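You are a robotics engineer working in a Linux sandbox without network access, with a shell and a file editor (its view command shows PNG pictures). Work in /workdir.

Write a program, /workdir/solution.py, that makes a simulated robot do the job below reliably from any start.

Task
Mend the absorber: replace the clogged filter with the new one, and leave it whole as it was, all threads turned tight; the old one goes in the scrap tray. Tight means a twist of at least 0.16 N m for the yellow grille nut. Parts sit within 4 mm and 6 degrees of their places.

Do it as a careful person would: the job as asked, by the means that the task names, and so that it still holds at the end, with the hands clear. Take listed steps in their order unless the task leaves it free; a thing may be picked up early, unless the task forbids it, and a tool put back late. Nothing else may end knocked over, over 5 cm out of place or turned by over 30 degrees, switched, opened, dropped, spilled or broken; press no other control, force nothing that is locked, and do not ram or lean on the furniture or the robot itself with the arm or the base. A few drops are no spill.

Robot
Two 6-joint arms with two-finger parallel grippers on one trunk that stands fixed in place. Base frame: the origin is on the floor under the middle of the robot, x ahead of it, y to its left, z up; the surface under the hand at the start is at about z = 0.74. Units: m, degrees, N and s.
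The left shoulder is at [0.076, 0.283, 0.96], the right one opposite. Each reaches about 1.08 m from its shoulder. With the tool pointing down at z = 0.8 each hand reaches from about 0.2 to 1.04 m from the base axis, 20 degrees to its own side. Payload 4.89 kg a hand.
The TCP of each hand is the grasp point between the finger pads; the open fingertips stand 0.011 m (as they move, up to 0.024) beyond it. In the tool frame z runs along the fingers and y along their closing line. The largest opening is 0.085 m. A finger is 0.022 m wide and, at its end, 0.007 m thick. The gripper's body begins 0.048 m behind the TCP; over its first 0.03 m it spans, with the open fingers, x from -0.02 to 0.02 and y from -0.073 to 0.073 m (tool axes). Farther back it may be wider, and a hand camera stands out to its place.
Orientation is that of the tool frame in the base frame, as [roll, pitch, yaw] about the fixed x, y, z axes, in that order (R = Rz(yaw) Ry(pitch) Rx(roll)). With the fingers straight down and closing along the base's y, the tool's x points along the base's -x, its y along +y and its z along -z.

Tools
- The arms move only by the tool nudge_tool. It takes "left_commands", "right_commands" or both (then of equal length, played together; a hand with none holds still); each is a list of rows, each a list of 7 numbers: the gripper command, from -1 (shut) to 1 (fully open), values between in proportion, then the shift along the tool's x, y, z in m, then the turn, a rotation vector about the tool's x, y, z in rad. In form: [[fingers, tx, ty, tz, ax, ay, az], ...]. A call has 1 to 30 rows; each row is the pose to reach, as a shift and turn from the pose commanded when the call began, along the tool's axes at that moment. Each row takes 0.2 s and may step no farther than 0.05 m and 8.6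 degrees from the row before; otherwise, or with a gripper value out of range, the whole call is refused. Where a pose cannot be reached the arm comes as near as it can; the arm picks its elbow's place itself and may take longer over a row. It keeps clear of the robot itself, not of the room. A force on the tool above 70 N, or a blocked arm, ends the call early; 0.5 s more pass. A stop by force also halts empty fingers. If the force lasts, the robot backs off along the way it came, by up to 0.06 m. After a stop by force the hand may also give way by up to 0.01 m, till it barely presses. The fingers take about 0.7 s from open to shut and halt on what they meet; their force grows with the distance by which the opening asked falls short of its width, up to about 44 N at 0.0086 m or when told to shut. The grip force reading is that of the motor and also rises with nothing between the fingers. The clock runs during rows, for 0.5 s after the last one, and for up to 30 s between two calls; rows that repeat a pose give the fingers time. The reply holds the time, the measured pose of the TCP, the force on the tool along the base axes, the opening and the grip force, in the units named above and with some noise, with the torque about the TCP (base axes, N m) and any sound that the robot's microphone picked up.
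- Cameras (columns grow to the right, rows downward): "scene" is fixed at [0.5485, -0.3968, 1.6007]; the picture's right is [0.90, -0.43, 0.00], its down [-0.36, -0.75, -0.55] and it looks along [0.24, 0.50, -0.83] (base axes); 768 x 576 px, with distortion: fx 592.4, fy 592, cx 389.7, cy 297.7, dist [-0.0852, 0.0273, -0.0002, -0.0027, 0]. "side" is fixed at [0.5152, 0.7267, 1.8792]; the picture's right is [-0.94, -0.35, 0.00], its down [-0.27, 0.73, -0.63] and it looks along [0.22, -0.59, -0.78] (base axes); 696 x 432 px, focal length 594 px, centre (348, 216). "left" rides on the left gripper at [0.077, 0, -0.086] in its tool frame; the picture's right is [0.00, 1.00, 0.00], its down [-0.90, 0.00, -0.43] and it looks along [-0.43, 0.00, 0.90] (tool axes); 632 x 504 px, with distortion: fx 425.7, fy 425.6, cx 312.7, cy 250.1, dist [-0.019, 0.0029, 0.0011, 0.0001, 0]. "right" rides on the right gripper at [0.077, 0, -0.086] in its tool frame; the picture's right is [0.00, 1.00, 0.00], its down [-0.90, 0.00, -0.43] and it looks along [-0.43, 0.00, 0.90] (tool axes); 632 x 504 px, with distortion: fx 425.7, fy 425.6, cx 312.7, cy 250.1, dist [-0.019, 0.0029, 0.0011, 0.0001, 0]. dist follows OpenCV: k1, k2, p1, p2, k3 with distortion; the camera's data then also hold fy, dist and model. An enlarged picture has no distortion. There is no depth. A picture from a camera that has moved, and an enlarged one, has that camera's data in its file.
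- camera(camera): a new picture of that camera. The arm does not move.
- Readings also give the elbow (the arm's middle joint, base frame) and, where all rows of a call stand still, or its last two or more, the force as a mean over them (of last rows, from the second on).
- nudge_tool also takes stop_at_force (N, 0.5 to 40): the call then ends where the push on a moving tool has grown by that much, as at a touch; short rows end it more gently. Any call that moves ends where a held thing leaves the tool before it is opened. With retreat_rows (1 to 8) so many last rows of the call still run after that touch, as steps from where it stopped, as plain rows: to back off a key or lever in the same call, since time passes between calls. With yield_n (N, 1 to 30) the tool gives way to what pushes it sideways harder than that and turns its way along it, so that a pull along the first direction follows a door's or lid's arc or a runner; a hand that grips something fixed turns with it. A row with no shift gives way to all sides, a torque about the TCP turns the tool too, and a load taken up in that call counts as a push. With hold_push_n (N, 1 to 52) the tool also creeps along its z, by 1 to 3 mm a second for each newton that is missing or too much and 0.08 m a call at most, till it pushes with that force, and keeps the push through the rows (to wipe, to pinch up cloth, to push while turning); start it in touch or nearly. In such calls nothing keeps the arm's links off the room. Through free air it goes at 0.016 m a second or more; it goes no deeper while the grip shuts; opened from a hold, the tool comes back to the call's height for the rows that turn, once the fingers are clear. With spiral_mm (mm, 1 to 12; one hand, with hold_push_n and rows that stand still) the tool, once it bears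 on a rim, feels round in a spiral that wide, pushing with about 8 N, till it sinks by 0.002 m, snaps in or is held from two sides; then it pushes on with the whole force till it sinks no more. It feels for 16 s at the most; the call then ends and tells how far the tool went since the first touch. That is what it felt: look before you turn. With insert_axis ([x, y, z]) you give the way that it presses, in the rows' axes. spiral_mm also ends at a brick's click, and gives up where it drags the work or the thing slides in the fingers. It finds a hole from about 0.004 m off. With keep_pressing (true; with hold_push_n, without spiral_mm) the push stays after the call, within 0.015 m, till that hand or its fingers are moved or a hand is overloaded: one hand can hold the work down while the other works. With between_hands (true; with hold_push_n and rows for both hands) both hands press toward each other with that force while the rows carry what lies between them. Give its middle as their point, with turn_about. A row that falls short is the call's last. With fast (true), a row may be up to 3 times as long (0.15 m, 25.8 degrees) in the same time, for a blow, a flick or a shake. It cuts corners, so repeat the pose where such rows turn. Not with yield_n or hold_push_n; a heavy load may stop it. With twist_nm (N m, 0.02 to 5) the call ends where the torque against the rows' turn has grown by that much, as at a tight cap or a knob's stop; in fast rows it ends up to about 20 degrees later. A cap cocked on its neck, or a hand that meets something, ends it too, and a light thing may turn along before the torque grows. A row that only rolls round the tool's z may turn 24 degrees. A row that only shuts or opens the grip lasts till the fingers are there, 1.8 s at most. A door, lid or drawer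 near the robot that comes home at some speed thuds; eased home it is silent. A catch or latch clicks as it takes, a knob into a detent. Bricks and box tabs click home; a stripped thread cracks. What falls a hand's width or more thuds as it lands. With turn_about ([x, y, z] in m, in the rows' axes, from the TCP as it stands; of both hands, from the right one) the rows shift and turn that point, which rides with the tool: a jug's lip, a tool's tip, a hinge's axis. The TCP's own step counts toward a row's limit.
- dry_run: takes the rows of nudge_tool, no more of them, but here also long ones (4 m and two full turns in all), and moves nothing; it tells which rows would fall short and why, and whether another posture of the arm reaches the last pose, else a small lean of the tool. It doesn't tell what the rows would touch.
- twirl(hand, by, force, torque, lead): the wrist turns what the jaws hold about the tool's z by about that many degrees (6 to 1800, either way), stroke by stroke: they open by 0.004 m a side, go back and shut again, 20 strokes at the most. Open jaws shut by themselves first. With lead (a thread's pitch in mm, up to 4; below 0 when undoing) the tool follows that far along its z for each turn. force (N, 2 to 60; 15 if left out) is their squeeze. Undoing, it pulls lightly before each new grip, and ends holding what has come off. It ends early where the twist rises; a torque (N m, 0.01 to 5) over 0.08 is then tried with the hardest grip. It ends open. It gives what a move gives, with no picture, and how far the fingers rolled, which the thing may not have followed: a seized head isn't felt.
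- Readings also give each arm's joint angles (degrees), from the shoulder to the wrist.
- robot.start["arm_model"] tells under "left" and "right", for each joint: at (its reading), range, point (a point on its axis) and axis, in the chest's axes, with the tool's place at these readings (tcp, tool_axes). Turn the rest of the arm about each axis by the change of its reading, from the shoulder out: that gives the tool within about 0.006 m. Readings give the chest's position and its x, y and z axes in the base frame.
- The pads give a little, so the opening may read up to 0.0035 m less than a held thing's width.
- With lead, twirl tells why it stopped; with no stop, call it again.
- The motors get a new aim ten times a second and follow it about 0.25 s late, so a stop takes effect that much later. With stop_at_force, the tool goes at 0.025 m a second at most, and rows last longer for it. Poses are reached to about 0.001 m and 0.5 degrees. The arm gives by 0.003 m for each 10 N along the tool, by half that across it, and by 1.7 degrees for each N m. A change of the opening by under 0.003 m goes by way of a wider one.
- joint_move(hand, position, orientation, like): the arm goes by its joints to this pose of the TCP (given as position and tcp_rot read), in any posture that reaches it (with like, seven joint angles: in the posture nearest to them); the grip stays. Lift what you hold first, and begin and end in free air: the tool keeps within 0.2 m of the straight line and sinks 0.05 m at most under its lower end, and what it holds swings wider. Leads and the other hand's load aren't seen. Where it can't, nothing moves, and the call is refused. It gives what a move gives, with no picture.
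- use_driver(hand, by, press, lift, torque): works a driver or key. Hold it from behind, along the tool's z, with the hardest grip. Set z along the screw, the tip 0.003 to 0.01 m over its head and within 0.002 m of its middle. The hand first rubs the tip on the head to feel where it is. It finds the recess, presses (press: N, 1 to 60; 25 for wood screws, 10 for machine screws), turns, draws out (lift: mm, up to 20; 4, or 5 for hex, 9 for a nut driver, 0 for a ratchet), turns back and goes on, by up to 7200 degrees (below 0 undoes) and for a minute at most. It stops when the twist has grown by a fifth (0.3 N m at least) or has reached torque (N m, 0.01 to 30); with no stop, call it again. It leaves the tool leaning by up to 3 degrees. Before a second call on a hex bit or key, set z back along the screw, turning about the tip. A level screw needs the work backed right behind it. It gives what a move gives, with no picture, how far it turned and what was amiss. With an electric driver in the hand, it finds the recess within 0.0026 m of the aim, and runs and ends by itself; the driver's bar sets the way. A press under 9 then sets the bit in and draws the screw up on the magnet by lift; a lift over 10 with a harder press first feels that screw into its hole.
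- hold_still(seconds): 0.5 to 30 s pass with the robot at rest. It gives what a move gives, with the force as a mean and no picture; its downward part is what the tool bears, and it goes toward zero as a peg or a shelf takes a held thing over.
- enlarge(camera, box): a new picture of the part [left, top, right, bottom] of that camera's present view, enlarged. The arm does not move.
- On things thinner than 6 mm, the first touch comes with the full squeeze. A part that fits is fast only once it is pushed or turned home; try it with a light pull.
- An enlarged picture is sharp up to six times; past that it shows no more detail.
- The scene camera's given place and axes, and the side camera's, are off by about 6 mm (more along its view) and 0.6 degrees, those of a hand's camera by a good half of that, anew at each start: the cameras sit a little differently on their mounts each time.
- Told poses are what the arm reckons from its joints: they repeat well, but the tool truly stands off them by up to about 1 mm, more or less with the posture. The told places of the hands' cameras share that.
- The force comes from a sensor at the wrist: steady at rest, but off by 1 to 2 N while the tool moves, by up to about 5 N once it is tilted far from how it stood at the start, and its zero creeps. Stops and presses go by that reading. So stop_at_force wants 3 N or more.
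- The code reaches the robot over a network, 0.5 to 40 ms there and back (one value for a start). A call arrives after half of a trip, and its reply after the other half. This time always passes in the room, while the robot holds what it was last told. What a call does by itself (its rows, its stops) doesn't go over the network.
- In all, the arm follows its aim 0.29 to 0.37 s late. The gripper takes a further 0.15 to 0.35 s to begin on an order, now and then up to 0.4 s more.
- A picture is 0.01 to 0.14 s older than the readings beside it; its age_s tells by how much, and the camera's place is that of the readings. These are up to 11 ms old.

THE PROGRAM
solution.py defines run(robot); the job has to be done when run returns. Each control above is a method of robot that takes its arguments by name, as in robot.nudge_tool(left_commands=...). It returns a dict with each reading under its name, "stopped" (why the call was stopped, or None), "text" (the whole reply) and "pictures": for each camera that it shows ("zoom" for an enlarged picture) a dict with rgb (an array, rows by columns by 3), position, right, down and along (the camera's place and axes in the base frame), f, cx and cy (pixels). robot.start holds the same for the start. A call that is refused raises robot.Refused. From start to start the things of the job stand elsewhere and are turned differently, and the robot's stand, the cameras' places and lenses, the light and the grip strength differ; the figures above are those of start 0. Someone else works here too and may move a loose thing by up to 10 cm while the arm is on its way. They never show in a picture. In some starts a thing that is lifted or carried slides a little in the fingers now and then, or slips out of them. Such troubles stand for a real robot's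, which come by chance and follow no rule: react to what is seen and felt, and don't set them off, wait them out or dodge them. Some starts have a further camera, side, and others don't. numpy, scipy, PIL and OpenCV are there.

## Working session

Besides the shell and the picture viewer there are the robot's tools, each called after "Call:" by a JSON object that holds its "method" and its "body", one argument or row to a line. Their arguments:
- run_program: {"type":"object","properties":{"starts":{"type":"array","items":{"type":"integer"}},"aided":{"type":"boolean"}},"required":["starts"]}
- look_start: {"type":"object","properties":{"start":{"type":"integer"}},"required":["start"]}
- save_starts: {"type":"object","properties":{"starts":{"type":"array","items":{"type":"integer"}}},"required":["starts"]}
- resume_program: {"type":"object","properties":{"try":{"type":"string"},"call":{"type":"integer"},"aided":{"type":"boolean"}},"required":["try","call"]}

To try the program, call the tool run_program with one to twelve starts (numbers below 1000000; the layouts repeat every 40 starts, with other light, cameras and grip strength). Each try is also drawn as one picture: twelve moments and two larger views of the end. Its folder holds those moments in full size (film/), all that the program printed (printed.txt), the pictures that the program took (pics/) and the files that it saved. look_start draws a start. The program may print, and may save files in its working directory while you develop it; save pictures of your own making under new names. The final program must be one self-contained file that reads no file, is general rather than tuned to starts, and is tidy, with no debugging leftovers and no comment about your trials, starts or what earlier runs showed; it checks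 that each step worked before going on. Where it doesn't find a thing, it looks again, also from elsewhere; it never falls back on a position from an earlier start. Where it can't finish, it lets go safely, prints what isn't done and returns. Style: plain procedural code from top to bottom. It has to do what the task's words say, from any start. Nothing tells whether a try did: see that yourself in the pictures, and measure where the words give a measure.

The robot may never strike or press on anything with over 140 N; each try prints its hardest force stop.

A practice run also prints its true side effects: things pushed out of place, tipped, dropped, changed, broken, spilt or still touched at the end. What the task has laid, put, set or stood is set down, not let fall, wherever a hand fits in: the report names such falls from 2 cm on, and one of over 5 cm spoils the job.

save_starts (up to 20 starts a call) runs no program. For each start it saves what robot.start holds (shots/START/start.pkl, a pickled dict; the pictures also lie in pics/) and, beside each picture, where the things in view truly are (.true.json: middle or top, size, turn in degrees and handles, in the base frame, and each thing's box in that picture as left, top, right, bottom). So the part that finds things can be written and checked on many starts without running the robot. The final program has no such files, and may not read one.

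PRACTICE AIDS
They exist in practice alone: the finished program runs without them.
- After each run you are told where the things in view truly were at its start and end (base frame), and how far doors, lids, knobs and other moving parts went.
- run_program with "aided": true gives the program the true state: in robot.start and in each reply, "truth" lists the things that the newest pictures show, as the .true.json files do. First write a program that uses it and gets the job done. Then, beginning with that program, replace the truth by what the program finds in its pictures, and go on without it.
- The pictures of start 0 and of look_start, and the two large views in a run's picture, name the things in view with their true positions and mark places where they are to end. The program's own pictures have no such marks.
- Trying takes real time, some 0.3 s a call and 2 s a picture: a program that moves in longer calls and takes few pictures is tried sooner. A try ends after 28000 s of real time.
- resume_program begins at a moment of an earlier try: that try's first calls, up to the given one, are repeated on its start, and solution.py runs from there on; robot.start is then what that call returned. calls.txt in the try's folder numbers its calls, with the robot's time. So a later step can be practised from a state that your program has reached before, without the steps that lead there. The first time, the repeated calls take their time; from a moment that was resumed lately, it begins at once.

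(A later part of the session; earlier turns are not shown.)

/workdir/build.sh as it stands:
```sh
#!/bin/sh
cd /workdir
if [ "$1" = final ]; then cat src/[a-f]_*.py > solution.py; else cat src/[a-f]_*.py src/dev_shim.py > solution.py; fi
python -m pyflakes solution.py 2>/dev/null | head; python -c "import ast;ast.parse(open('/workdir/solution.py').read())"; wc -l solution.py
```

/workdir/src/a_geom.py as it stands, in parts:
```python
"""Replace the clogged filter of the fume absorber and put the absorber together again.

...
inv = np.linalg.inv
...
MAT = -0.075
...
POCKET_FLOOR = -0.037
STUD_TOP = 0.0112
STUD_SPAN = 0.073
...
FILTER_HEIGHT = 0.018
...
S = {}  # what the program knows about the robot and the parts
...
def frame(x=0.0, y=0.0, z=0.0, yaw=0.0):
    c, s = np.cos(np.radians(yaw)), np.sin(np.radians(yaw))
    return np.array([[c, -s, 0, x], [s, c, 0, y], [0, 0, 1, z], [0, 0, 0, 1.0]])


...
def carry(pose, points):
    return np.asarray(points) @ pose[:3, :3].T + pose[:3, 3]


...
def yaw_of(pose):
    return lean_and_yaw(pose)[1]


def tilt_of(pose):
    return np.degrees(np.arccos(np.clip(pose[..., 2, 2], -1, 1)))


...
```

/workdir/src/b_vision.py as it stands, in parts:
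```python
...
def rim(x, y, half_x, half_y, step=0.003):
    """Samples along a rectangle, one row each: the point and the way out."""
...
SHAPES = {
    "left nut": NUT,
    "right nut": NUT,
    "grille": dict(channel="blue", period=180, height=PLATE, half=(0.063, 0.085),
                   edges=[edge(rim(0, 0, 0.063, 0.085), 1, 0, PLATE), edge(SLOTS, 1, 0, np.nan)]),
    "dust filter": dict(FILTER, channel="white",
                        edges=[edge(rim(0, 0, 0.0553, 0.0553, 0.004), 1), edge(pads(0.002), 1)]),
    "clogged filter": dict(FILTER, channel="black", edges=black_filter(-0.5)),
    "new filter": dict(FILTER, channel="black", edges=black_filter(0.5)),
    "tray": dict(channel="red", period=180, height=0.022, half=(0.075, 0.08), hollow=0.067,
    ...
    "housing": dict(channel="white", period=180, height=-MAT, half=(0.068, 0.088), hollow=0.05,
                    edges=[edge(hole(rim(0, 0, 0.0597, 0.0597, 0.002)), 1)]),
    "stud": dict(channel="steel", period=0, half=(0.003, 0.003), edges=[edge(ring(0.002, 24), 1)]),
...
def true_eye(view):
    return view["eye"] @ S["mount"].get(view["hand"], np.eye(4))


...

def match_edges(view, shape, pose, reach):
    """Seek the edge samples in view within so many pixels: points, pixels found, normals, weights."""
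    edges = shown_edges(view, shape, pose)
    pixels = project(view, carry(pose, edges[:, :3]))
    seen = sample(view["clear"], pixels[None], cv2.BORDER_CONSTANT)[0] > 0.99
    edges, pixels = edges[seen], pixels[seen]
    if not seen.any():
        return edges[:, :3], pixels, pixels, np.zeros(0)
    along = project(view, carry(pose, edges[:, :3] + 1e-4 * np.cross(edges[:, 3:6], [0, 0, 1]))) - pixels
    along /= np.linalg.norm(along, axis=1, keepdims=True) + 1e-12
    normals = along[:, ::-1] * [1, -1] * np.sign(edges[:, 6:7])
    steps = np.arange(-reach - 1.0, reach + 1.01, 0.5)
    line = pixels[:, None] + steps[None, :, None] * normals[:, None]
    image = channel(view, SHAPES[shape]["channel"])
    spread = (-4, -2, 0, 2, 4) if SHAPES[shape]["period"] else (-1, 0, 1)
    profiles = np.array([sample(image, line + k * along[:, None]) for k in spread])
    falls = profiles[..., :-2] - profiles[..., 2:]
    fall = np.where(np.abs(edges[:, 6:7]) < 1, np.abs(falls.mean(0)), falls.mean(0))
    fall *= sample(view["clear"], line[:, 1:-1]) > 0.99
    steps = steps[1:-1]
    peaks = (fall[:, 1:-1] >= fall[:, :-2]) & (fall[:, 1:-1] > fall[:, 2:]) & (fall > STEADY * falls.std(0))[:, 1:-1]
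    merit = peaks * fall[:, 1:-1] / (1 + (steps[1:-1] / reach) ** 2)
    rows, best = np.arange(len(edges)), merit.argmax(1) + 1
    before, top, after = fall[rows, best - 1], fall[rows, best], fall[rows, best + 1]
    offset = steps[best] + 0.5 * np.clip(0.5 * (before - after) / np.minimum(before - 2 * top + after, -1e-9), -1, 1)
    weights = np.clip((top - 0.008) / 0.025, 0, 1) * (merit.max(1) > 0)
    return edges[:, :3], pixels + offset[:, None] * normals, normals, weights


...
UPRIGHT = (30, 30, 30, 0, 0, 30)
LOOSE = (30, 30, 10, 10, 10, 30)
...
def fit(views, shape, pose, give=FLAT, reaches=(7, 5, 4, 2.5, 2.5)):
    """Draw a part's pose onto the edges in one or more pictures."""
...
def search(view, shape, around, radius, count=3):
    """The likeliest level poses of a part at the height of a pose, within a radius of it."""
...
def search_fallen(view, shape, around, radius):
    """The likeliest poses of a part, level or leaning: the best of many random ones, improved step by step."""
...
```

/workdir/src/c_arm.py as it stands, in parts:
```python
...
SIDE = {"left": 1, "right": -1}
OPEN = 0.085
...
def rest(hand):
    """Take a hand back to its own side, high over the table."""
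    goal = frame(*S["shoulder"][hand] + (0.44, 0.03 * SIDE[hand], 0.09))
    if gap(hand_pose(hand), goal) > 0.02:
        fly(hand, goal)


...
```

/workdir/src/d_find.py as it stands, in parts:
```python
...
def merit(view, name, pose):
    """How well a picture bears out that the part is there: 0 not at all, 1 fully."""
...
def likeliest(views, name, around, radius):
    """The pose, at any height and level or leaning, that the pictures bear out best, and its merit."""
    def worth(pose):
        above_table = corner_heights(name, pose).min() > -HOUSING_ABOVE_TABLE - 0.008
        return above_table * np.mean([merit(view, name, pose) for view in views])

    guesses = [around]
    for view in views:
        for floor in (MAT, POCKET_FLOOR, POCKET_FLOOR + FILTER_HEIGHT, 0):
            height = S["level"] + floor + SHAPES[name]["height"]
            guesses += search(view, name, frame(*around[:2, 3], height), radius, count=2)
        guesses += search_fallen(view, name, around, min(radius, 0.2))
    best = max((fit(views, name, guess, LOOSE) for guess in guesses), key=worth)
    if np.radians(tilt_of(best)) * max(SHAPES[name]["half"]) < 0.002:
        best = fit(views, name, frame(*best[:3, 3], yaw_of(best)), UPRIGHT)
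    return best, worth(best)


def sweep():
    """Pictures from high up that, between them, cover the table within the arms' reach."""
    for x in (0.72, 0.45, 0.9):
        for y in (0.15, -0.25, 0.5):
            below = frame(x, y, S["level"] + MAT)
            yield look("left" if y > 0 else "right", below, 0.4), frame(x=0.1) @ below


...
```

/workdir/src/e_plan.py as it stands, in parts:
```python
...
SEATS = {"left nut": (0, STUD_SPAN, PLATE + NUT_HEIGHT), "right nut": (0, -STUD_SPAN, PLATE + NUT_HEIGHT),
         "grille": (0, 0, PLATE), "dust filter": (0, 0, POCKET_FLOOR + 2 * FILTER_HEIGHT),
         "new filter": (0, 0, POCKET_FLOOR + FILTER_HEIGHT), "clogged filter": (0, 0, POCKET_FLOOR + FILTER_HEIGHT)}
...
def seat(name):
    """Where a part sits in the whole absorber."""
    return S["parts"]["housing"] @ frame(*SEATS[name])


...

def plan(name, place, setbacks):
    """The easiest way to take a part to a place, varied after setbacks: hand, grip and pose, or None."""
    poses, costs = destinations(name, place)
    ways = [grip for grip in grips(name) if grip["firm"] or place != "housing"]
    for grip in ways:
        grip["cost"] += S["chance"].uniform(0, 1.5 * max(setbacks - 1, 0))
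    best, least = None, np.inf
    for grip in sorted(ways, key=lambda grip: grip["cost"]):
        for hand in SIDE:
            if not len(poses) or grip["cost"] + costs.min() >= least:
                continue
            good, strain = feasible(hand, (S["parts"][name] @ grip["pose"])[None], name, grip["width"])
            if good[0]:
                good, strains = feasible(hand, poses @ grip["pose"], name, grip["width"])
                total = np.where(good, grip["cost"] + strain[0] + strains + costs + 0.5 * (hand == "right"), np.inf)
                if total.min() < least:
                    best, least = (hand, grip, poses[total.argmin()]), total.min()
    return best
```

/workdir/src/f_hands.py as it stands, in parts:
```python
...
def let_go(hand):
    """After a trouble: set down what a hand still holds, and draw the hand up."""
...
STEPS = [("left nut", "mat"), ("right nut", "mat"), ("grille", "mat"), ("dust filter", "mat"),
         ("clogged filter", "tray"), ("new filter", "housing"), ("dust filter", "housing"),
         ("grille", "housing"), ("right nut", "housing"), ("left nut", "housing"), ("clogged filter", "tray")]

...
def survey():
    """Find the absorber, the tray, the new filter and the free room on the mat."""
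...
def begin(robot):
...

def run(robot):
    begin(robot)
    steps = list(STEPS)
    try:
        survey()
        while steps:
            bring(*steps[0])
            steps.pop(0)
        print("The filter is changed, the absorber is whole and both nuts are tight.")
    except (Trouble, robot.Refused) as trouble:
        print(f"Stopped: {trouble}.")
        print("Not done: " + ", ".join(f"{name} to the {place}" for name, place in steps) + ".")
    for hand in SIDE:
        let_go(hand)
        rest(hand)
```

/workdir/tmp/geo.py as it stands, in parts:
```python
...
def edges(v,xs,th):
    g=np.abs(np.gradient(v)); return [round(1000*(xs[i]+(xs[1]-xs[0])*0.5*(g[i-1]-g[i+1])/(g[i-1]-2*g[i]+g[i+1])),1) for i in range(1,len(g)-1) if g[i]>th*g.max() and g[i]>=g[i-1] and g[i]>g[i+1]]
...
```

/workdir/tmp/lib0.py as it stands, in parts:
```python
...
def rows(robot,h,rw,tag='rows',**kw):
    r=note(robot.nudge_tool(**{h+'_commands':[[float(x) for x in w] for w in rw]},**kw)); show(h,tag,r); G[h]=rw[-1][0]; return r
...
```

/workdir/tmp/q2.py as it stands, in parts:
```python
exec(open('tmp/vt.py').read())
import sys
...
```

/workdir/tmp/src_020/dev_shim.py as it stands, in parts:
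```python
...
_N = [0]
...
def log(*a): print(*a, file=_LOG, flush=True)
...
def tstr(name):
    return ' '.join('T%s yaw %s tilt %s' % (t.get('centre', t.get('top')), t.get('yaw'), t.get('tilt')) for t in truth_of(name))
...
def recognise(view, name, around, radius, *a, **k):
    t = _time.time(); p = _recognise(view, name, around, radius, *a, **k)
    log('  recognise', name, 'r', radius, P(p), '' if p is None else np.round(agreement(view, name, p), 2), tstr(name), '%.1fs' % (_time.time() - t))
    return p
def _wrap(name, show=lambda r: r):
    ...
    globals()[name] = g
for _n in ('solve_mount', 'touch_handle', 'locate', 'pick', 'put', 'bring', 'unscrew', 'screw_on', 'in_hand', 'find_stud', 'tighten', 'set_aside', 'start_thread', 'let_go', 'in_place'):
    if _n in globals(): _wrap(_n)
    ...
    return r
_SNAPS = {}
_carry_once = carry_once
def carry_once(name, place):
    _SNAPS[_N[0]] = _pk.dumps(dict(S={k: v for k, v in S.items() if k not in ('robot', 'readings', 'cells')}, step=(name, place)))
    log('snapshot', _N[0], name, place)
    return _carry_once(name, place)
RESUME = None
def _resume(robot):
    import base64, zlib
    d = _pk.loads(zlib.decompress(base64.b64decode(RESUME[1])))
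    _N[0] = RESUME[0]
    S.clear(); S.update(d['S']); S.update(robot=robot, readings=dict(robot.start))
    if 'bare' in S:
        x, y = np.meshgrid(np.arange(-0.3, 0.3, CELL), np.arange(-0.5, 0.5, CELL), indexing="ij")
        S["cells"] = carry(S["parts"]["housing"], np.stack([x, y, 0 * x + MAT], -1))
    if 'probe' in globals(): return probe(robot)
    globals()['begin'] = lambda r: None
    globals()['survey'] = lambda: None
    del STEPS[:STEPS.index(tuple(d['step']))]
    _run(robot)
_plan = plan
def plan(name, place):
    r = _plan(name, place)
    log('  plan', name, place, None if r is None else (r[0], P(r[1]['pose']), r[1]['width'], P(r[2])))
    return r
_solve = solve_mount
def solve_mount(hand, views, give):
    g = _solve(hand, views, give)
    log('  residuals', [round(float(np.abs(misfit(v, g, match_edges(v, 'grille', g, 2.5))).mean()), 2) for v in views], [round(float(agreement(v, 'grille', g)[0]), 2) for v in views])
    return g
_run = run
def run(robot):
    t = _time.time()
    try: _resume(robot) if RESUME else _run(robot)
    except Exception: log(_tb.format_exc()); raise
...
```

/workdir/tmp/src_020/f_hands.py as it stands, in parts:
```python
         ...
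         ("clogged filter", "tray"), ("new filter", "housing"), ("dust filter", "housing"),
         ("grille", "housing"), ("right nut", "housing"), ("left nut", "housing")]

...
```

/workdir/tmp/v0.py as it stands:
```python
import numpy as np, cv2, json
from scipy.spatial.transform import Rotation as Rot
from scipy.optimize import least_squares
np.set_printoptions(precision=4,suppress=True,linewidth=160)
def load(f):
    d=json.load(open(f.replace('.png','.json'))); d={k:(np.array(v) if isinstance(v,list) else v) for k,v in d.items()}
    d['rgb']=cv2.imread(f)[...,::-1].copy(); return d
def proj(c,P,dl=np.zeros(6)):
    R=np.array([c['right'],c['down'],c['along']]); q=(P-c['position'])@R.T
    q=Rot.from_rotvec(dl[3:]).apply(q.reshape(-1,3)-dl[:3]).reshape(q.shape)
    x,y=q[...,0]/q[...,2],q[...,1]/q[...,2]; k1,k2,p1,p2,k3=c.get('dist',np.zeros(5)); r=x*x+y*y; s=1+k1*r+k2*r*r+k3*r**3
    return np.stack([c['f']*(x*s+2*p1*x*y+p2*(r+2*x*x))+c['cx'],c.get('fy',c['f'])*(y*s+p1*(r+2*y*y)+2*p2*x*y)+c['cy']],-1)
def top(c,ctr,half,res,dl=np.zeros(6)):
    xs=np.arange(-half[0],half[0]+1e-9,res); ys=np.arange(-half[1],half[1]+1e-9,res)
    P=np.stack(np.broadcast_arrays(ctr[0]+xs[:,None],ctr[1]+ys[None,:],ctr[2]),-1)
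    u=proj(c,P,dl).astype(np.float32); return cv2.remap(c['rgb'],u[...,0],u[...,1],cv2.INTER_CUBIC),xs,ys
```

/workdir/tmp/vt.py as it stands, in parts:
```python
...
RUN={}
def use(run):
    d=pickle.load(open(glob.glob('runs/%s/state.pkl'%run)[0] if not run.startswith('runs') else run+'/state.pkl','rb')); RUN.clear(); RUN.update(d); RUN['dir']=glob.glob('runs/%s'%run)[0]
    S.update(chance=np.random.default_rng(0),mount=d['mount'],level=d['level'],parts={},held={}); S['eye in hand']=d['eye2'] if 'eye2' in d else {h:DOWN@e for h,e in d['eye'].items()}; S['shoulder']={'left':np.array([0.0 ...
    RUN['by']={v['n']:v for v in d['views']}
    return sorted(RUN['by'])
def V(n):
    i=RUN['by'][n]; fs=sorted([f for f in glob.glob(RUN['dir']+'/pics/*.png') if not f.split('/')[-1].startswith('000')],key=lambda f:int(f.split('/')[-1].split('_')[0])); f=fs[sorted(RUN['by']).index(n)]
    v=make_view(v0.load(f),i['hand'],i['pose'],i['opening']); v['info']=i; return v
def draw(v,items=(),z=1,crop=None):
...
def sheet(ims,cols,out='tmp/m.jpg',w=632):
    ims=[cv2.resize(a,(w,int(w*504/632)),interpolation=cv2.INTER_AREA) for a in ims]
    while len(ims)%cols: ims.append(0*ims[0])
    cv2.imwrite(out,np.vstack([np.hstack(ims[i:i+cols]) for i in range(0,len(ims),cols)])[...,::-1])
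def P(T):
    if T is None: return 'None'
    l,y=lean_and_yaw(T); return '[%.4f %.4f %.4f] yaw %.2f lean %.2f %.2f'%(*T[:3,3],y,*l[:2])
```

```bash
cd /workdir; cat > tmp/ed.py <<'E'
def sub(f, a, b, n=1):
    s=open(f).read(); assert s.count(a)>=1, (f, a); assert n==0 or s.count(a)==n, (f,a,s.count(a)); open(f,'w').write(s.replace(a,b))
def between(f, a, b, new):
    s=open(f).read(); i=s.index(a); j=s.index(b,i) if b else len(s); open(f,'w').write(s[:i]+new+s[j:])
A,B,C,D,E_,F,SH=['/workdir/src/'+x for x in ('a_geom.py','b_vision.py','c_arm.py','d_find.py','e_plan.py','f_hands.py','dev_shim.py')]
E
python - <<'E'
exec(open('tmp/ed.py').read())
sub(F,''', ("left nut", "housing"), ("clogged filter", "tray")]''',''', ("left nut", "housing")]''')
between(F,'def run(robot)',None,'''def run(robot):
    begin(robot)
    done = {}
    try:
        survey()
        for step in STEPS + [("clogged filter", "tray")]:  # at the end, one more look into the tray
            done[step] = False
            bring(*step)
            done[step] = True
        print("The filter is changed, the absorber is whole and both nuts are tight.")
    except (Trouble, robot.Refused) as trouble:
        print(f"Stopped: {trouble}.")
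        print("Not done: " + ", ".join(f"{name} to the {place}" for name, place in STEPS if not done.get((name, place))))
    for hand in SIDE:
        let_go(hand)
        rest(hand)
''')
between(SH,'_SNAPS = {}','RESUME = None','''_SNAPS = {}
_STEP = [None]
def _snap(word):
    _SNAPS[_N[0]] = _pk.dumps(dict(S={k: v for k, v in S.items() if k not in ('robot', 'readings', 'cells')}, step=_STEP[0]))
    log(word, _N[0], *(_STEP[0] or ()))
_bring = bring
def bring(name, place):
    _STEP[0] = (name, place); _snap('snapshot')
    _DROP['armed'] = DROPS and _DROP['rng'].random() < (DROPS.get(name, 0))
    return _bring(name, place)
_seek = seek
def seek(name):
    _snap('seeksnap'); p = _seek(name)
    log('< seek', name, P(p), 'tilt %.1f' % tilt_of(p), 'centre', carry(p, (0, 0, -SHAPES[name]['height'] / 2)), tstr(name))
    return p
_likeliest = likeliest
def likeliest(views, name, around, radius):
    t = _time.time(); p, w = _likeliest(views, name, around, radius)
    log('  likeliest', name, len(views), P(p), 'worth %.2f' % w, tstr(name), '%.1fs' % (_time.time() - t))
    return p, w
DROPS = {}
_DROP = dict(armed=False, rng=np.random.default_rng(0))
_order2 = order
def order(control, **kw):
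    if control == 'nudge_tool' and _DROP['armed']:
        h = 'left' if 'left_commands' in kw else 'right'; rows = kw[h + '_commands']
        if S['held'].get(h) and len(rows) >= 7:
            _DROP['armed'] = False
            k = int(_DROP['rng'].integers(1, len(rows) - 3)); w = 2 * (S['held'][h]['width'] + 0.012) / OPEN - 1
            log('DROP', S['held'][h]['name'], 'row', k, 'of', len(rows))
            _order2(control, **{h + '_commands': rows[:k] + [[w] + list(r[1:]) for r in rows[k:k + 3]]})
            return _order2(control, **{h + '_commands': [[-1, 0, 0, 0, 0, 0, 0]] * 3})
    return _order2(control, **kw)
''')
sub(SH,'''def plan(name, place):
    r = _plan(name, place)''','''def plan(name, place, setbacks):
    r = _plan(name, place, setbacks)''')
sub(SH,"S.clear(); S.update(d['S']);","S.clear(); S.update(chance=np.random.default_rng(0), tight=set()); S.update(d['S']);")
sub(SH,"    t = _time.time()\n    try: _resume","    t = _time.time()\n    _DROP['rng'] = np.random.default_rng(int(1e4 * abs(sum(robot.start['left_position']) + sum(robot.start['right_position']))))\n    try: _resume")
sub(SH,"'bring', ","")
E
sed -i "s/S.update(chance=np.random.default_rng(0),/S.update(chance=np.random.default_rng(0),tight=set(),/" tmp/vt.py
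cat > tmp/q1.py <<'E'
exec(open('tmp/vt.py').read())
ims=[]
for run,n,name,around in (('020_start11',157,'grille',frame(.895,.42,.76)),('020_start11',164,'grille',frame(.895,.42,.76)),('020_start20',187,'clogged filter',frame(.90,.16,.76)),('020_start21',220,'new filter',frame(.90,.16,.76)),('020_start21',346,'dust filter',frame(.86,.41,.76)),('020_start20',187,'new filter',frame(.95,.1,.76)),('020_start20',187,'left nut',frame(.85,.2,.76))):
    use(run); v=V(n); t=time.time()
    p,w=likeliest([v],name,around,0.2); t1=time.time()-t
    print(run,n,name,'%.1fs'%t1,np.round(w,2),P(p),[(t['centre'],t['tilt']) for t in v['info']['truth'] if name.replace('left ','grille ') in t['name']],flush=True)
E
./build.sh; python tmp/q1.py
```

```text
1437 solution.py
020_start11 157 grille 10.8s 0.94 [0.8853 0.3208 0.8169] yaw 179.94 lean -47.73 0.28 [([0.885, 0.326, 0.822], 48), ([0.738, 0.259, 0.76], 0), ([0.737, 0.175, 0.76], 0)]
020_start11 164 grille 10.2s 0.52 [0.8778 0.3009 0.8477] yaw -174.99 lean -44.06 2.63 [([0.885, 0.326, 0.822], 48), ([0.738, 0.259, 0.76], 0), ([0.737, 0.175, 0.76], 0)]
020_start20 187 clogged filter 10.3s 0.81 [0.9109 0.2177 0.8213] yaw -0.04 lean -4.28 -3.86 [([0.92, 0.22, 0.799], 0)]
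020_start21 220 new filter 10.0s 0.83 [0.9117 0.2318 0.8454] yaw 3.37 lean 0.00 0.00 [([0.911, 0.232, 0.836], 0)]
020_start21 346 dust filter 10.2s 1.0 [0.8371 0.4804 0.7736] yaw 178.16 lean 0.00 0.00 [([0.838, 0.481, 0.763], 2)]
020_start20 187 new filter 11.1s 0.9 [1.0089 0.0239 0.7682] yaw 0.66 lean 0.00 0.00 [([1.005, 0.025, 0.761], 0)]
020_start20 187 left nut 7.3s 0.88 [0.7866 0.2556 0.7691] yaw -155.74 lean 10.52 8.55 [([0.787, 0.258, 0.76], 0), ([0.788, 0.173, 0.76], 0)]
```

```bash
cd /workdir; python - <<'E'
exec(open('tmp/ed.py').read())
between(D,'    guesses = [around]\n    for view','def sweep','''    level, leaning = [], [around]
    for view in views:
        for floor in (MAT, POCKET_FLOOR, POCKET_FLOOR + FILTER_HEIGHT, 0):
            height = S["level"] + floor + SHAPES[name]["height"]
            level += search(view, name, frame(*around[:2, 3], height), radius, count=2)
        leaning += search_fallen(view, name, around, min(radius, 0.2))
    level = [fit(views, name, guess) for guess in level + [frame(*around[:3, 3], yaw_of(around))]]
    best = max((fit(views, name, guess, LOOSE) for guess in level + leaning), key=worth)
    if np.radians(tilt_of(best)) * max(SHAPES[name]["half"]) < 0.002:
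        best = fit(views, name, frame(*best[:3, 3], yaw_of(best)), UPRIGHT)
    best = max([best] + level[:-1], key=lambda pose: worth(pose) - 0.06 * (pose is best))
    return best, worth(best)


''')
sub(D,'''level = [fit(views, name, guess) for guess in level + [frame(*around[:3, 3], yaw_of(around))]]''','''level = [fit(views, name, guess) for guess in level]''')
sub(D,'[best] + level[:-1]','[best] + level')
E
./build.sh; python tmp/q1.py
```

```text
1439 solution.py
020_start11 157 grille 11.2s 0.94 [0.8853 0.3208 0.8169] yaw 179.94 lean -47.73 0.28 [([0.885, 0.326, 0.822], 48), ([0.738, 0.259, 0.76], 0), ([0.737, 0.175, 0.76], 0)]
020_start11 164 grille 10.7s 0.52 [0.8778 0.3009 0.8477] yaw -174.99 lean -44.06 2.63 [([0.885, 0.326, 0.822], 48), ([0.738, 0.259, 0.76], 0), ([0.737, 0.175, 0.76], 0)]
020_start20 187 clogged filter 10.9s 0.81 [0.9109 0.2177 0.8213] yaw -0.04 lean -4.31 -3.88 [([0.92, 0.22, 0.799], 0)]
020_start21 220 new filter 10.9s 0.83 [0.9117 0.2318 0.8455] yaw 3.37 lean 0.00 0.00 [([0.911, 0.232, 0.836], 0)]
020_start21 346 dust filter 10.7s 1.0 [0.8371 0.4804 0.7736] yaw 178.16 lean 0.00 0.00 [([0.838, 0.481, 0.763], 2)]
020_start20 187 new filter 10.5s 0.89 [1.0076 0.0250 0.7709] yaw 0.60 lean 0.00 0.00 [([1.005, 0.025, 0.761], 0)]
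020_start20 187 left nut 6.9s 0.93 [0.7861 0.2564 0.7689] yaw 0.00 lean 0.00 0.00 [([0.787, 0.258, 0.76], 0), ([0.788, 0.173, 0.76], 0)]
```

```bash
cd /workdir; cat > tmp/q2.py <<'E'
exec(open('tmp/vt.py').read())
print(use('020_start20')[-22:]); v=V(187)
ims=[]
name='clogged filter'
for g in search(v,name,frame(.9,.16,S['level']+POCKET_FLOOR+FILTER_HEIGHT),0.2,2)+[frame(.92,.22,.8088)]:
    p=fit([v],name,g); print(P(g),P(p),merit(v,name,p)); ims.append(draw(v,[(name,p)],3,130))
p,w=likeliest([v],name,frame(.9,.16,.76),0.2); ims.append(draw(v,[(name,p)],3,130))
sheet(ims,2,w=700)
E
python tmp/q2.py
```

```text
[437, 440, 443, 445, 447, 449, 451, 454, 456, 458, 460, 463, 466, 468, 470, 472, 475, 478, 480, 482, 485, 488]
[0.9165 0.2170 0.8089] yaw 2.00 lean 0.00 0.00 [0.9168 0.2197 0.8089] yaw 1.11 lean 0.00 0.00 0.6571428571428571
[0.9810 0.0385 0.8089] yaw 2.00 lean 0.00 0.00 [0.9808 0.0402 0.8089] yaw 0.63 lean 0.00 0.00 0
[0.9200 0.2200 0.8088] yaw 0.00 lean 0.00 0.00 [0.9199 0.2198 0.8088] yaw 1.16 lean 0.00 0.00 0.8077922077922078
```

View /workdir/tmp/m.jpg

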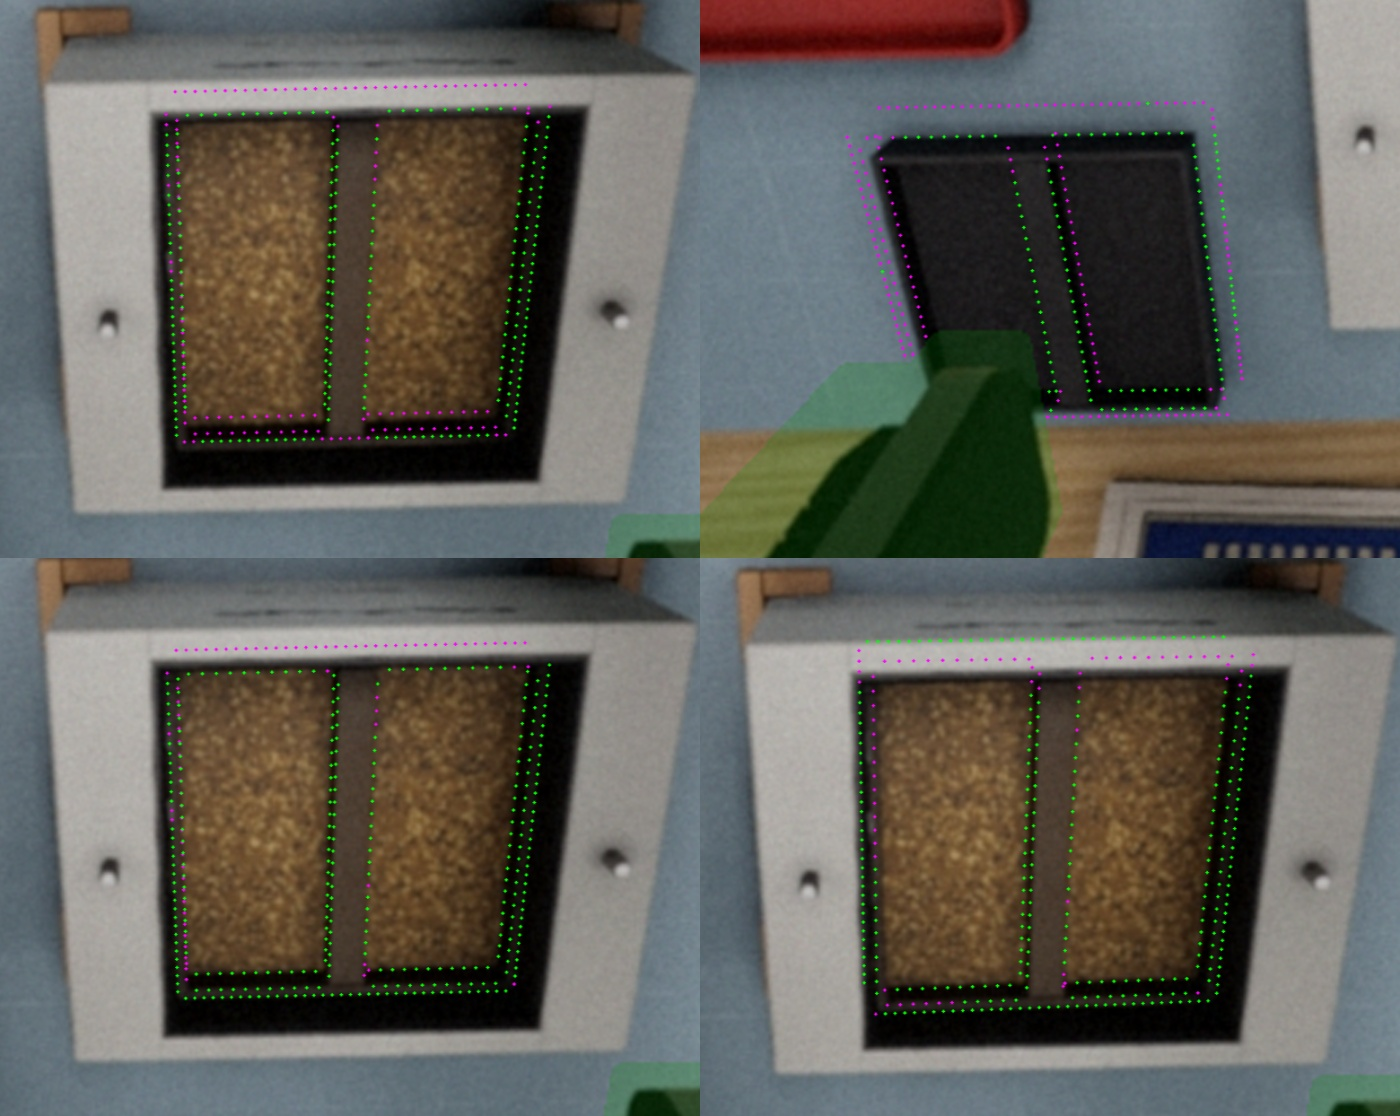

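```bash
cd /workdir; python - <<'E'
exec(open('tmp/ed.py').read())
sub(B,'''def match_edges(view, shape, pose, reach):''','''def behind_housing(view, points):
    """Which of the points the housing hides from the camera."""
    if "housing" not in S["parts"]:
        return np.zeros(len(points), bool)
    eye, points = (carry(inv(S["parts"]["housing"]), p) for p in (true_eye(view)[:3, 3], points))
    on_top = points + (eye - points) * points[:, 2:] / (points[:, 2:] - eye[2])
    through_mouth = np.abs([points[:, :2], on_top[:, :2]]).max((0, 2)) < MOUTH - 0.001
    return (points[:, 2] < -0.003) & (np.abs(on_top[:, :2]) < SHAPES["housing"]["half"]).all(1) & ~through_mouth


def match_edges(view, shape, pose, reach):''')
sub(B,'''cv2.BORDER_CONSTANT)[0] > 0.99
    edges, pixels''','''cv2.BORDER_CONSTANT)[0] > 0.99
    seen &= ~behind_housing(view, carry(pose, edges[:, :3]))
    edges, pixels''')
sub(B,'rim(0, 0, 0.0597, 0.0597, 0.002)','rim(0, 0, MOUTH, MOUTH, 0.002)')
sub(A,'STUD_TOP =','MOUTH = 0.0597  # half the width of the opening for the filters\nSTUD_TOP =')
sub(D,'level, leaning = [], [around]','level, leaning = [seat(name)] if name in SEATS else [], [around]')
E
sed -i "s/v\['info'\]=i; return v/v['info']=i; S['parts']={k:p for k,p in i['parts'].items() if k=='housing'}; return v/" tmp/vt.py
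python tmp/q2.py; python tmp/q1.py
```

```text
[437, 440, 443, 445, 447, 449, 451, 454, 456, 458, 460, 463, 466, 468, 470, 472, 475, 478, 480, 482, 485, 488]
[0.9165 0.2170 0.8089] yaw 2.00 lean 0.00 0.00 [0.9199 0.2198 0.8089] yaw 1.17 lean 0.00 0.00 0.8853868194842407
[0.9810 0.0385 0.8089] yaw 2.00 lean 0.00 0.00 [0.9808 0.0402 0.8089] yaw 0.63 lean 0.00 0.00 0
[0.9200 0.2200 0.8088] yaw 0.00 lean 0.00 0.00 [0.9199 0.2198 0.8088] yaw 1.16 lean 0.00 0.00 0.8911174785100286
020_start11 157 grille 10.9s 0.94 [0.8853 0.3208 0.8169] yaw 179.94 lean -47.73 0.28 [([0.885, 0.326, 0.822], 48), ([0.738, 0.259, 0.76], 0), ([0.737, 0.175, 0.76], 0)]
020_start11 164 grille 10.7s 0.73 [0.8935 0.3263 0.8032] yaw -178.62 lean -47.12 -0.72 [([0.885, 0.326, 0.822], 48), ([0.738, 0.259, 0.76], 0), ([0.737, 0.175, 0.76], 0)]
020_start20 187 clogged filter 10.6s 0.89 [0.9199 0.2198 0.8089] yaw 1.16 lean 0.00 0.00 [([0.92, 0.22, 0.799], 0)]
020_start21 220 new filter 10.6s 0.83 [0.9117 0.2318 0.8455] yaw 3.37 lean 0.00 0.00 [([0.911, 0.232, 0.836], 0)]
020_start21 346 dust filter 10.3s 1.0 [0.8371 0.4804 0.7736] yaw 178.16 lean 0.00 0.00 [([0.838, 0.481, 0.763], 2)]
020_start20 187 new filter 10.1s 0.89 [1.0076 0.0250 0.7709] yaw 0.60 lean 0.00 0.00 [([1.005, 0.025, 0.761], 0)]
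020_start20 187 left nut 6.9s 0.93 [0.7861 0.2564 0.7689] yaw 0.00 lean 0.00 0.00 [([0.787, 0.258, 0.76], 0), ([0.788, 0.173, 0.76], 0)]
```

```bash
cd /workdir; cat tmp/t6.py | head -50; ls tmp/*.py
```

```text
exec(open('tmp/vt.py').read())
ns=use('015_start0'); S['parts']={k:p for k,p in RUN['parts'].items() if k in('housing','tray','new filter')}
map_mat([V(ns[-3]),V(ns[-6])]); H0=S['parts']['housing']; rel=carry(inv(H0),S['cells']); bare0=S['bare']&~footprint(S['cells'],'new filter',S['parts']['new filter'],0.02)
bare0|=(rel[...,0]>-0.17)&(rel[...,0]<0.155)&(rel[...,1]>-0.42)&(rel[...,1]<-0.11)
seen=set(); rng=np.random.default_rng(0); jit=float(sys.argv[1]) if len(sys.argv)>1 else 0
for i in range(40):
    th={}
    for f in glob.glob(f'shots/{i}/pics/*.true.json'):
        for t in json.load(open(f))['things']:
            if 'centre' in t: th[t['name']]=t
    g=th['blue grille']['centre']; n=th['new filter']; key=(*g,*n['centre'],n['yaw'])
    if key in seen and not jit: continue
    seen.add(key)
    H=frame(g[0],g[1],0.827); S['level']=0.827; S['cells']=carry(H,rel); S['bare']=bare0
    S['parts']={'housing':H,'tray':H@frame(-0.082,-0.27,MAT+0.022),'new filter':frame(*n['centre'][:2],0.77,wrap(n['yaw']+90,180))}
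    if jit:
        sp=free_spots('new filter'); sp=sp[np.linalg.norm(sp[:,:2,3]-n['centre'][:2],axis=1)<jit]
        if len(sp): S['parts']['new filter']=sp[rng.integers(len(sp))]
    for k in SEATS:
        if k!='new filter': S['parts'][k]=seat(k)
    out=[]; t0=time.time(); nf=S['parts']['new filter']
    for name,place in [('left nut','mat'),('right nut','mat'),('grille','mat'),('dust filter','mat'),('clogged filter','tray'),('new filter','housing'),('dust filter','housing'),('grille','housing'),('right nut','housing'),('left nut','housing')]:
        for k in range(3):
            p=plan(name,place); pl=place
            if p is None: p=plan(name,'mat'); pl='mat'
            if p is None: out.append(name+' NONE'); break
            hand,grip,pose=p; S['parts'][name]=pose; r=inv(H)@pose
            if grip['cost']>0 or hand=='right' or pl!=place or (i==0): out.append('%s>%s %s l%d c%.1f'%(name[:5],pl[:3],hand[0],grip['lean'],grip['cost'])+(' (%.2f %.2f %.0f)'%(*r[:2,3],yaw_of(r)) if pl=='mat' else ''))
            if pl==place: break
    print(i,g[:2],np.round((inv(H)@nf)[:2,3],2),round(yaw_of(nf)),'|'.join(out),'%.1fs'%(time.time()-t0))
tmp/arm.py
tmp/dig.py
tmp/ed.py
tmp/ev.py
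tmp/geo.py
tmp/lib0.py
tmp/mont.py
tmp/p1.py
tmp/probe_run.py
tmp/q1.py
tmp/q2.py
tmp/reach.py
tmp/res.py
tmp/short.py
tmp/summ.py
tmp/summ2.py
tmp/t1.py
tmp/t10.py
tmp/t11.py
tmp/t12.py
tmp/t13.py
tmp/t14.py
tmp/t2.py
tmp/t3.py
tmp/t4.py
tmp/t5.py
tmp/t6.py
tmp/t7.py
tmp/t8.py
tmp/t9.py
tmp/v0.py
tmp/vt.py
```

```bash
cd /workdir; sed -i "s/plan(name,place)/plan(name,place,0)/; s/plan(name,'mat')/plan(name,'mat',0)/; s/grip\['lean'\]/tilt_of(grip['pose'])/; s/use('015_start0')/use('019_start0')/; s/V(ns\[-3\]),V(ns\[-6\])/*VV/" tmp/t6.py
python - <<'E'
s=open('/workdir/tmp/t6.py').read()
s=s.replace("ns=use('019_start0');","ns=use('019_start0'); VV=[V(n) for n in ns if n<40][-4:-2];").replace("S['parts']={k:p for k,p in RUN['parts'].items() if k in('housing','tray','new filter')}","S['parts']={k:p for k,p in RUN['by'][[n for n in ns if n>40][0]]['parts'].items() if k in('housing','tray','new filter')}")
open('/workdir/tmp/t6.py','w').write(s)
E
python tmp/t6.py | cut -c1-250
```

```text
0 [0.82, 0.12] [ 0.09 -0.2 ] 0 left >mat l l0 c0.0 (-0.13 0.04 0)|right>mat l l0 c0.0 (-0.13 -0.04 0)|grill>mat l l0 c0.0 (0.04 0.28 0)|dust >mat l l0 c0.0 (-0.10 0.35 0)|clogg>tra l l0 c0.0|new f>hou r l4 c1.2|dust >hou l l0 c0.0|grill>hou l l0 c0.0
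1 [0.82, 0.07] [ 0.09 -0.2 ] 0 clogg>tra r l0 c0.0|new f>hou r l0 c0.0 2.1s
2 [0.82, 0.07] [ 0.1  -0.17] 2 clogg>tra r l0 c0.0|new f>hou r l0 c0.8 2.3s
3 [0.87, 0.02] [ 0.08 -0.19] 0 right>mat r l0 c0.0 (-0.13 -0.04 0)|clogg>tra r l4 c0.5|new f>hou r l4 c0.5|right>hou r l0 c0.0 1.7s
4 [0.82, 0.17] [ 0.1  -0.29] 5 new f>hou r l15 c1.5 2.1s
6 [0.82, 0.17] [ 0.07 -0.24] 87 new f>hou r l15 c1.5 2.2s
7 [0.87, 0.12] [ 0.08 -0.2 ] 0 clogg>tra l l4 c0.5|new f>hou r l15 c2.2 2.2s
9 [0.82, 0.12] [ 0.07 -0.18] 5 new f>hou r l4 c1.2 2.2s
11 [0.87, 0.22] [ 0.08 -0.2 ] 0 new f>hou l l15 c1.5 2.1s
12 [0.87, 0.12] [ 0.07 -0.27] -3 clogg>tra l l4 c0.5|new f>hou r l15 c2.2 2.1s
13 [0.82, 0.07] [ 0.08 -0.23] -70 clogg>tra r l0 c0.0|new f>hou r l0 c0.0 2.4s
14 [0.82, 0.22] [ 0.07 -0.22] -80 new f>hou l l4 c1.2 2.2s
17 [0.92, 0.22] [ 0.08 -0.27] 18 new f>mat l l29 c10.5 (-0.10 0.16 0) 2.2s
18 [0.82, 0.22] [ 0.09 -0.2 ] 0 new f>hou l l4 c0.5 2.2s
19 [0.82, 0.07] [ 0.08 -0.22] -82 clogg>tra r l0 c0.0|new f>hou r l0 c0.0 2.4s
20 [0.92, 0.22] [ 0.08 -0.2 ] 0 new f>mat l l24 c3.2 (-0.10 0.16 0) 1.9s
24 [0.82, 0.12] [ 0.08 -0.21] 5 new f>hou r l4 c1.2 2.3s
25 [0.87, 0.17] [ 0.08 -0.2 ] 0 new f>mat l l15 c3.0 (-0.10 0.16 0) 2.2s
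26 [0.82, 0.12] [ 0.11 -0.28] 89 new f>hou r l4 c1.2 2.3s
27 [0.82, 0.12] [ 0.08 -0.25] -63 new f>hou r l4 c1.2 2.2s
29 [0.87, 0.07] [ 0.08 -0.22] 83 right>mat l l4 c0.5 (-0.13 -0.04 0)|clogg>tra r l9 c1.0|new f>hou r l9 c1.0|right>hou r l0 c0.0 1.7s
31 [0.87, 0.12] [ 0.07 -0.28] -90 clogg>tra l l4 c0.5|new f>hou r l15 c2.2 2.1s
32 [0.87, 0.07] [ 0.08 -0.23] 79 right>mat l l4 c0.5 (-0.13 -0.04 0)|clogg>tra r l9 c1.0|new f>hou r l9 c1.0|right>hou r l0 c0.0 1.7s
36 [0.87, 0.22] [ 0.09 -0.18] 0 new f>hou l l15 c1.5 2.0s
38 [0.82, 0.02] [ 0.08 -0.26] -1 clogg>tra r l0 c0.0|new f>hou r l0 c0.0 2.4s
39 [0.82, 0.12] [ 0.11 -0.28] -84 new f>hou r l4 c0.5 2.2s
```

```bash
cd /workdir; ./build.sh; echo 'DROPS = {"grille": 1, "dust filter": 1, "clogged filter": 1, "new filter": 1, "left nut": 0.0, "right nut": 0.0}' >> solution.py
```

```text
1451 solution.py
```

Call:
{"method": "run_program", "body": {
  "starts": [0,3],
  "aided": true
}}

```text
start 0: the program ran to its end; ended at 1550 s after 554 calls; force stops 0; side effects: absorber clogged was dropped, not set down; picture: runs/021_start0/film.png
truly, at the start (base frame, m): new filter middle [0.905, -0.075, 0.761], turned -90.0 degrees; white dust filter middle [0.82, 0.12, 0.817], turned -90.0 degrees; blue grille middle [0.82, 0.12, 0.837], turned -90.0 degrees; yellow grille nut middle [0.82, 0.193, 0.839], turned -90.0 degrees; yellow grille nut middle [0.82, 0.047, 0.839], turned -90.0 degrees; scrap tray top [0.738, -0.15, 0.756], turned -90.0 degrees; scrap tray middle [0.738, -0.15, 0.763], turned -90.0 degrees
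truly, at the end (base frame, m): new filter middle [0.821, 0.119, 0.799], turned -90.0 degrees; white dust filter middle [0.821, 0.119, 0.817], turned -90.0 degrees; blue grille middle [0.82, 0.119, 0.837], turned -90.0 degrees; yellow grille nut middle [0.82, 0.192, 0.839], turned -69.0 degrees; yellow grille nut middle [0.82, 0.046, 0.839], turned -51.0 degrees; clogged filter middle [0.737, -0.157, 0.765], turned -89.0 degrees; scrap tray top [0.738, -0.15, 0.756], turned -90.0 degrees
Starting over with the grille: the grille has slipped out of the fingers.
Starting over with the dust filter: the dust filter has slipped out of the fingers.
Starting over with the clogged filter: the clogged filter has slipped out of the fingers.
Starting over with the new filter: the new filter has slipped out of the fingers.
Starting over with the dust filter: the dust filter has slipped out of the fingers.
Starting over with the grille: the grille has slipped out of the fingers.
The filter is changed, the absorber is whole and both nuts are tight.

start 3: the program ran to its end; ended at 1188 s after 533 calls; force stops 0; side effects: none; picture: runs/021_start3/film.png
truly, at the start (base frame, m): new filter middle [0.955, -0.175, 0.761], turned -90.0 degrees; white dust filter middle [0.87, 0.02, 0.817], turned -90.0 degrees; blue grille middle [0.87, 0.02, 0.837], turned -90.0 degrees; yellow grille nut middle [0.87, 0.093, 0.839], turned -90.0 degrees; yellow grille nut middle [0.87, -0.053, 0.839], turned -90.0 degrees; scrap tray top [0.788, -0.25, 0.756], turned -90.0 degrees; absorber housing middle [0.87, 0.02, 0.795], turned -90.0 degrees
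truly, at the end (base frame, m): new filter middle [0.871, 0.02, 0.799], turned -90.0 degrees; white dust filter middle [0.87, 0.019, 0.817], turned -90.0 degrees; blue grille middle [0.871, 0.019, 0.837], turned -90.0 degrees; yellow grille nut middle [0.87, 0.092, 0.839], turned -103.0 degrees; yellow grille nut middle [0.87, -0.054, 0.839], turned -106.0 degrees; clogged filter middle [0.788, -0.251, 0.765], turned -90.0 degrees; scrap tray top [0.788, -0.25, 0.756], turned -90.0 degrees; teal t-shirt middle [0.779, 0.635, 0.778], its own corners (two of the hem, then the upper outer ends) [[0.788, 0.757, 0.746], [0.769, 0.608, 0.745], [0.836, 0.629, 0.745], [0.803, 0.673, 0.75]], the middle of its top edge [0.805, 0.677, 0.77], 18% lying open; laundry basket middle [0.775, 0.64, 0.78], turned -90.0 degrees
Starting over with the grille: the grille has slipped out of the fingers.
Starting over with the dust filter: the dust filter has slipped out of the fingers.
Starting over with the clogged filter: the clogged filter has slipped out of the fingers.
Starting over with the new filter: the new filter has slipped out of the fingers.
Starting over with the dust filter: the dust filter has slipped out of the fingers.
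Starting over with the grille: the grille has slipped out of the fingers.
The filter is changed, the absorber is whole and both nuts are tight.
```

```bash
cd /workdir; cat > tmp/dr.sh <<'E'
#!/bin/sh
# dr.sh GLOB : drops and recoveries
for d in runs/$1; do echo "== $d"; grep -E '^DROP|^< seek|^  likeliest|^! (pick|put|set_aside|unscrew|screw_on|start_thread|locate|let_go)|^real|Traceback' $d/log.txt | grep -v 'has slipped' | sed -e 's/  likeliest [a-z]* *[a-z]* \([12]\) .*worth \([0-9.]*\) .*/L\1:\2/' -e 's/ yaw [-0-9.]* lean [-0-9.]* [-0-9.]*//' -e 's/^< seek [a-z ]*\[[^]]*\]/=>/' -e 's/ yaw [-0-9.]* tilt/ t/g' | tr '\n' ' ' | sed 's/DROP/\nDROP/g' | cut -c1-${2:-400}; echo; done
E
sh tmp/dr.sh '021*'
```

```text
== runs/021_start0

DROP grille row 2 of 17 L1:0.98 L2:0.94 => tilt 4.3 centre [0.8228 0.1495 0.8363] T[0.823, 0.148, 0.844] t 5 
DROP dust filter row 17 of 21 L1:0.99 L2:1.00 => tilt 0.0 centre [0.7235 0.4722 0.761 ] T[0.724, 0.472, 0.761] t 0 
DROP clogged filter row 12 of 18 L1:0.46 L2:0.83 => tilt 0.0 centre [ 0.737  -0.1561  0.7652] T[0.737, -0.157, 0.765] t 0 
DROP new filter row 7 of 15 L1:0.47 L2:0.35 L1:0.46 L2:0.45 L1:0.45 L1:0.52 L2:0.40 L1:0.36 L1:0.31 L1:0.56 L2:0.43 L1:0.41 L1:0.48 L2:0.22 L1:0.56 L2:0.39 L1:0.59 L2:0.70 => tilt 52.1 centre [0.8446 0.0016 0.8002] T[0.844, 0.001, 0.801] t 52 
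DROP dust filter row 9 of 20 L1:0.99 L2:1.00 => tilt 3.3 centre [0.7725 0.2962 0.7642] T[0.773, 0.296, 0.764] t 3 
DROP grille row 4 of 15 L1:0.97 L2:0.96 => tilt 3.9 centre [0.8482 0.3515 0.7598] T[0.849, 0.351, 0.767] t 3 real 3074.5670957565308 calls 554 

== runs/021_start3

DROP grille row 2 of 17 L1:0.89 L2:0.91 => tilt 4.4 centre [0.8726 0.0397 0.8359] T[0.872, 0.039, 0.843] t 4 
DROP dust filter row 11 of 21 L1:0.98 L2:1.00 => tilt 2.5 centre [0.8025 0.2591 0.7639] T[0.803, 0.259, 0.763] t 2 
DROP clogged filter row 4 of 18 L1:0.82 L2:0.93 => tilt 16.8 centre [ 0.8594 -0.0196  0.8414] T[0.859, -0.02, 0.84] t 16 
DROP new filter row 10 of 15 L1:0.88 L2:0.86 => tilt 0.0 centre [0.8742 0.0051 0.8366] T[0.874, 0.005, 0.836] t 1 
DROP dust filter row 2 of 16 L1:0.99 L2:1.00 => tilt 3.0 centre [0.8027 0.2595 0.7635] T[0.803, 0.26, 0.763] t 2 
DROP grille row 3 of 15 L1:1.00 L2:1.00 => tilt 0.0 centre [0.9068 0.2988 0.7546] T[0.907, 0.299, 0.762] t 0 real 2321.192713499069 calls 533 
```

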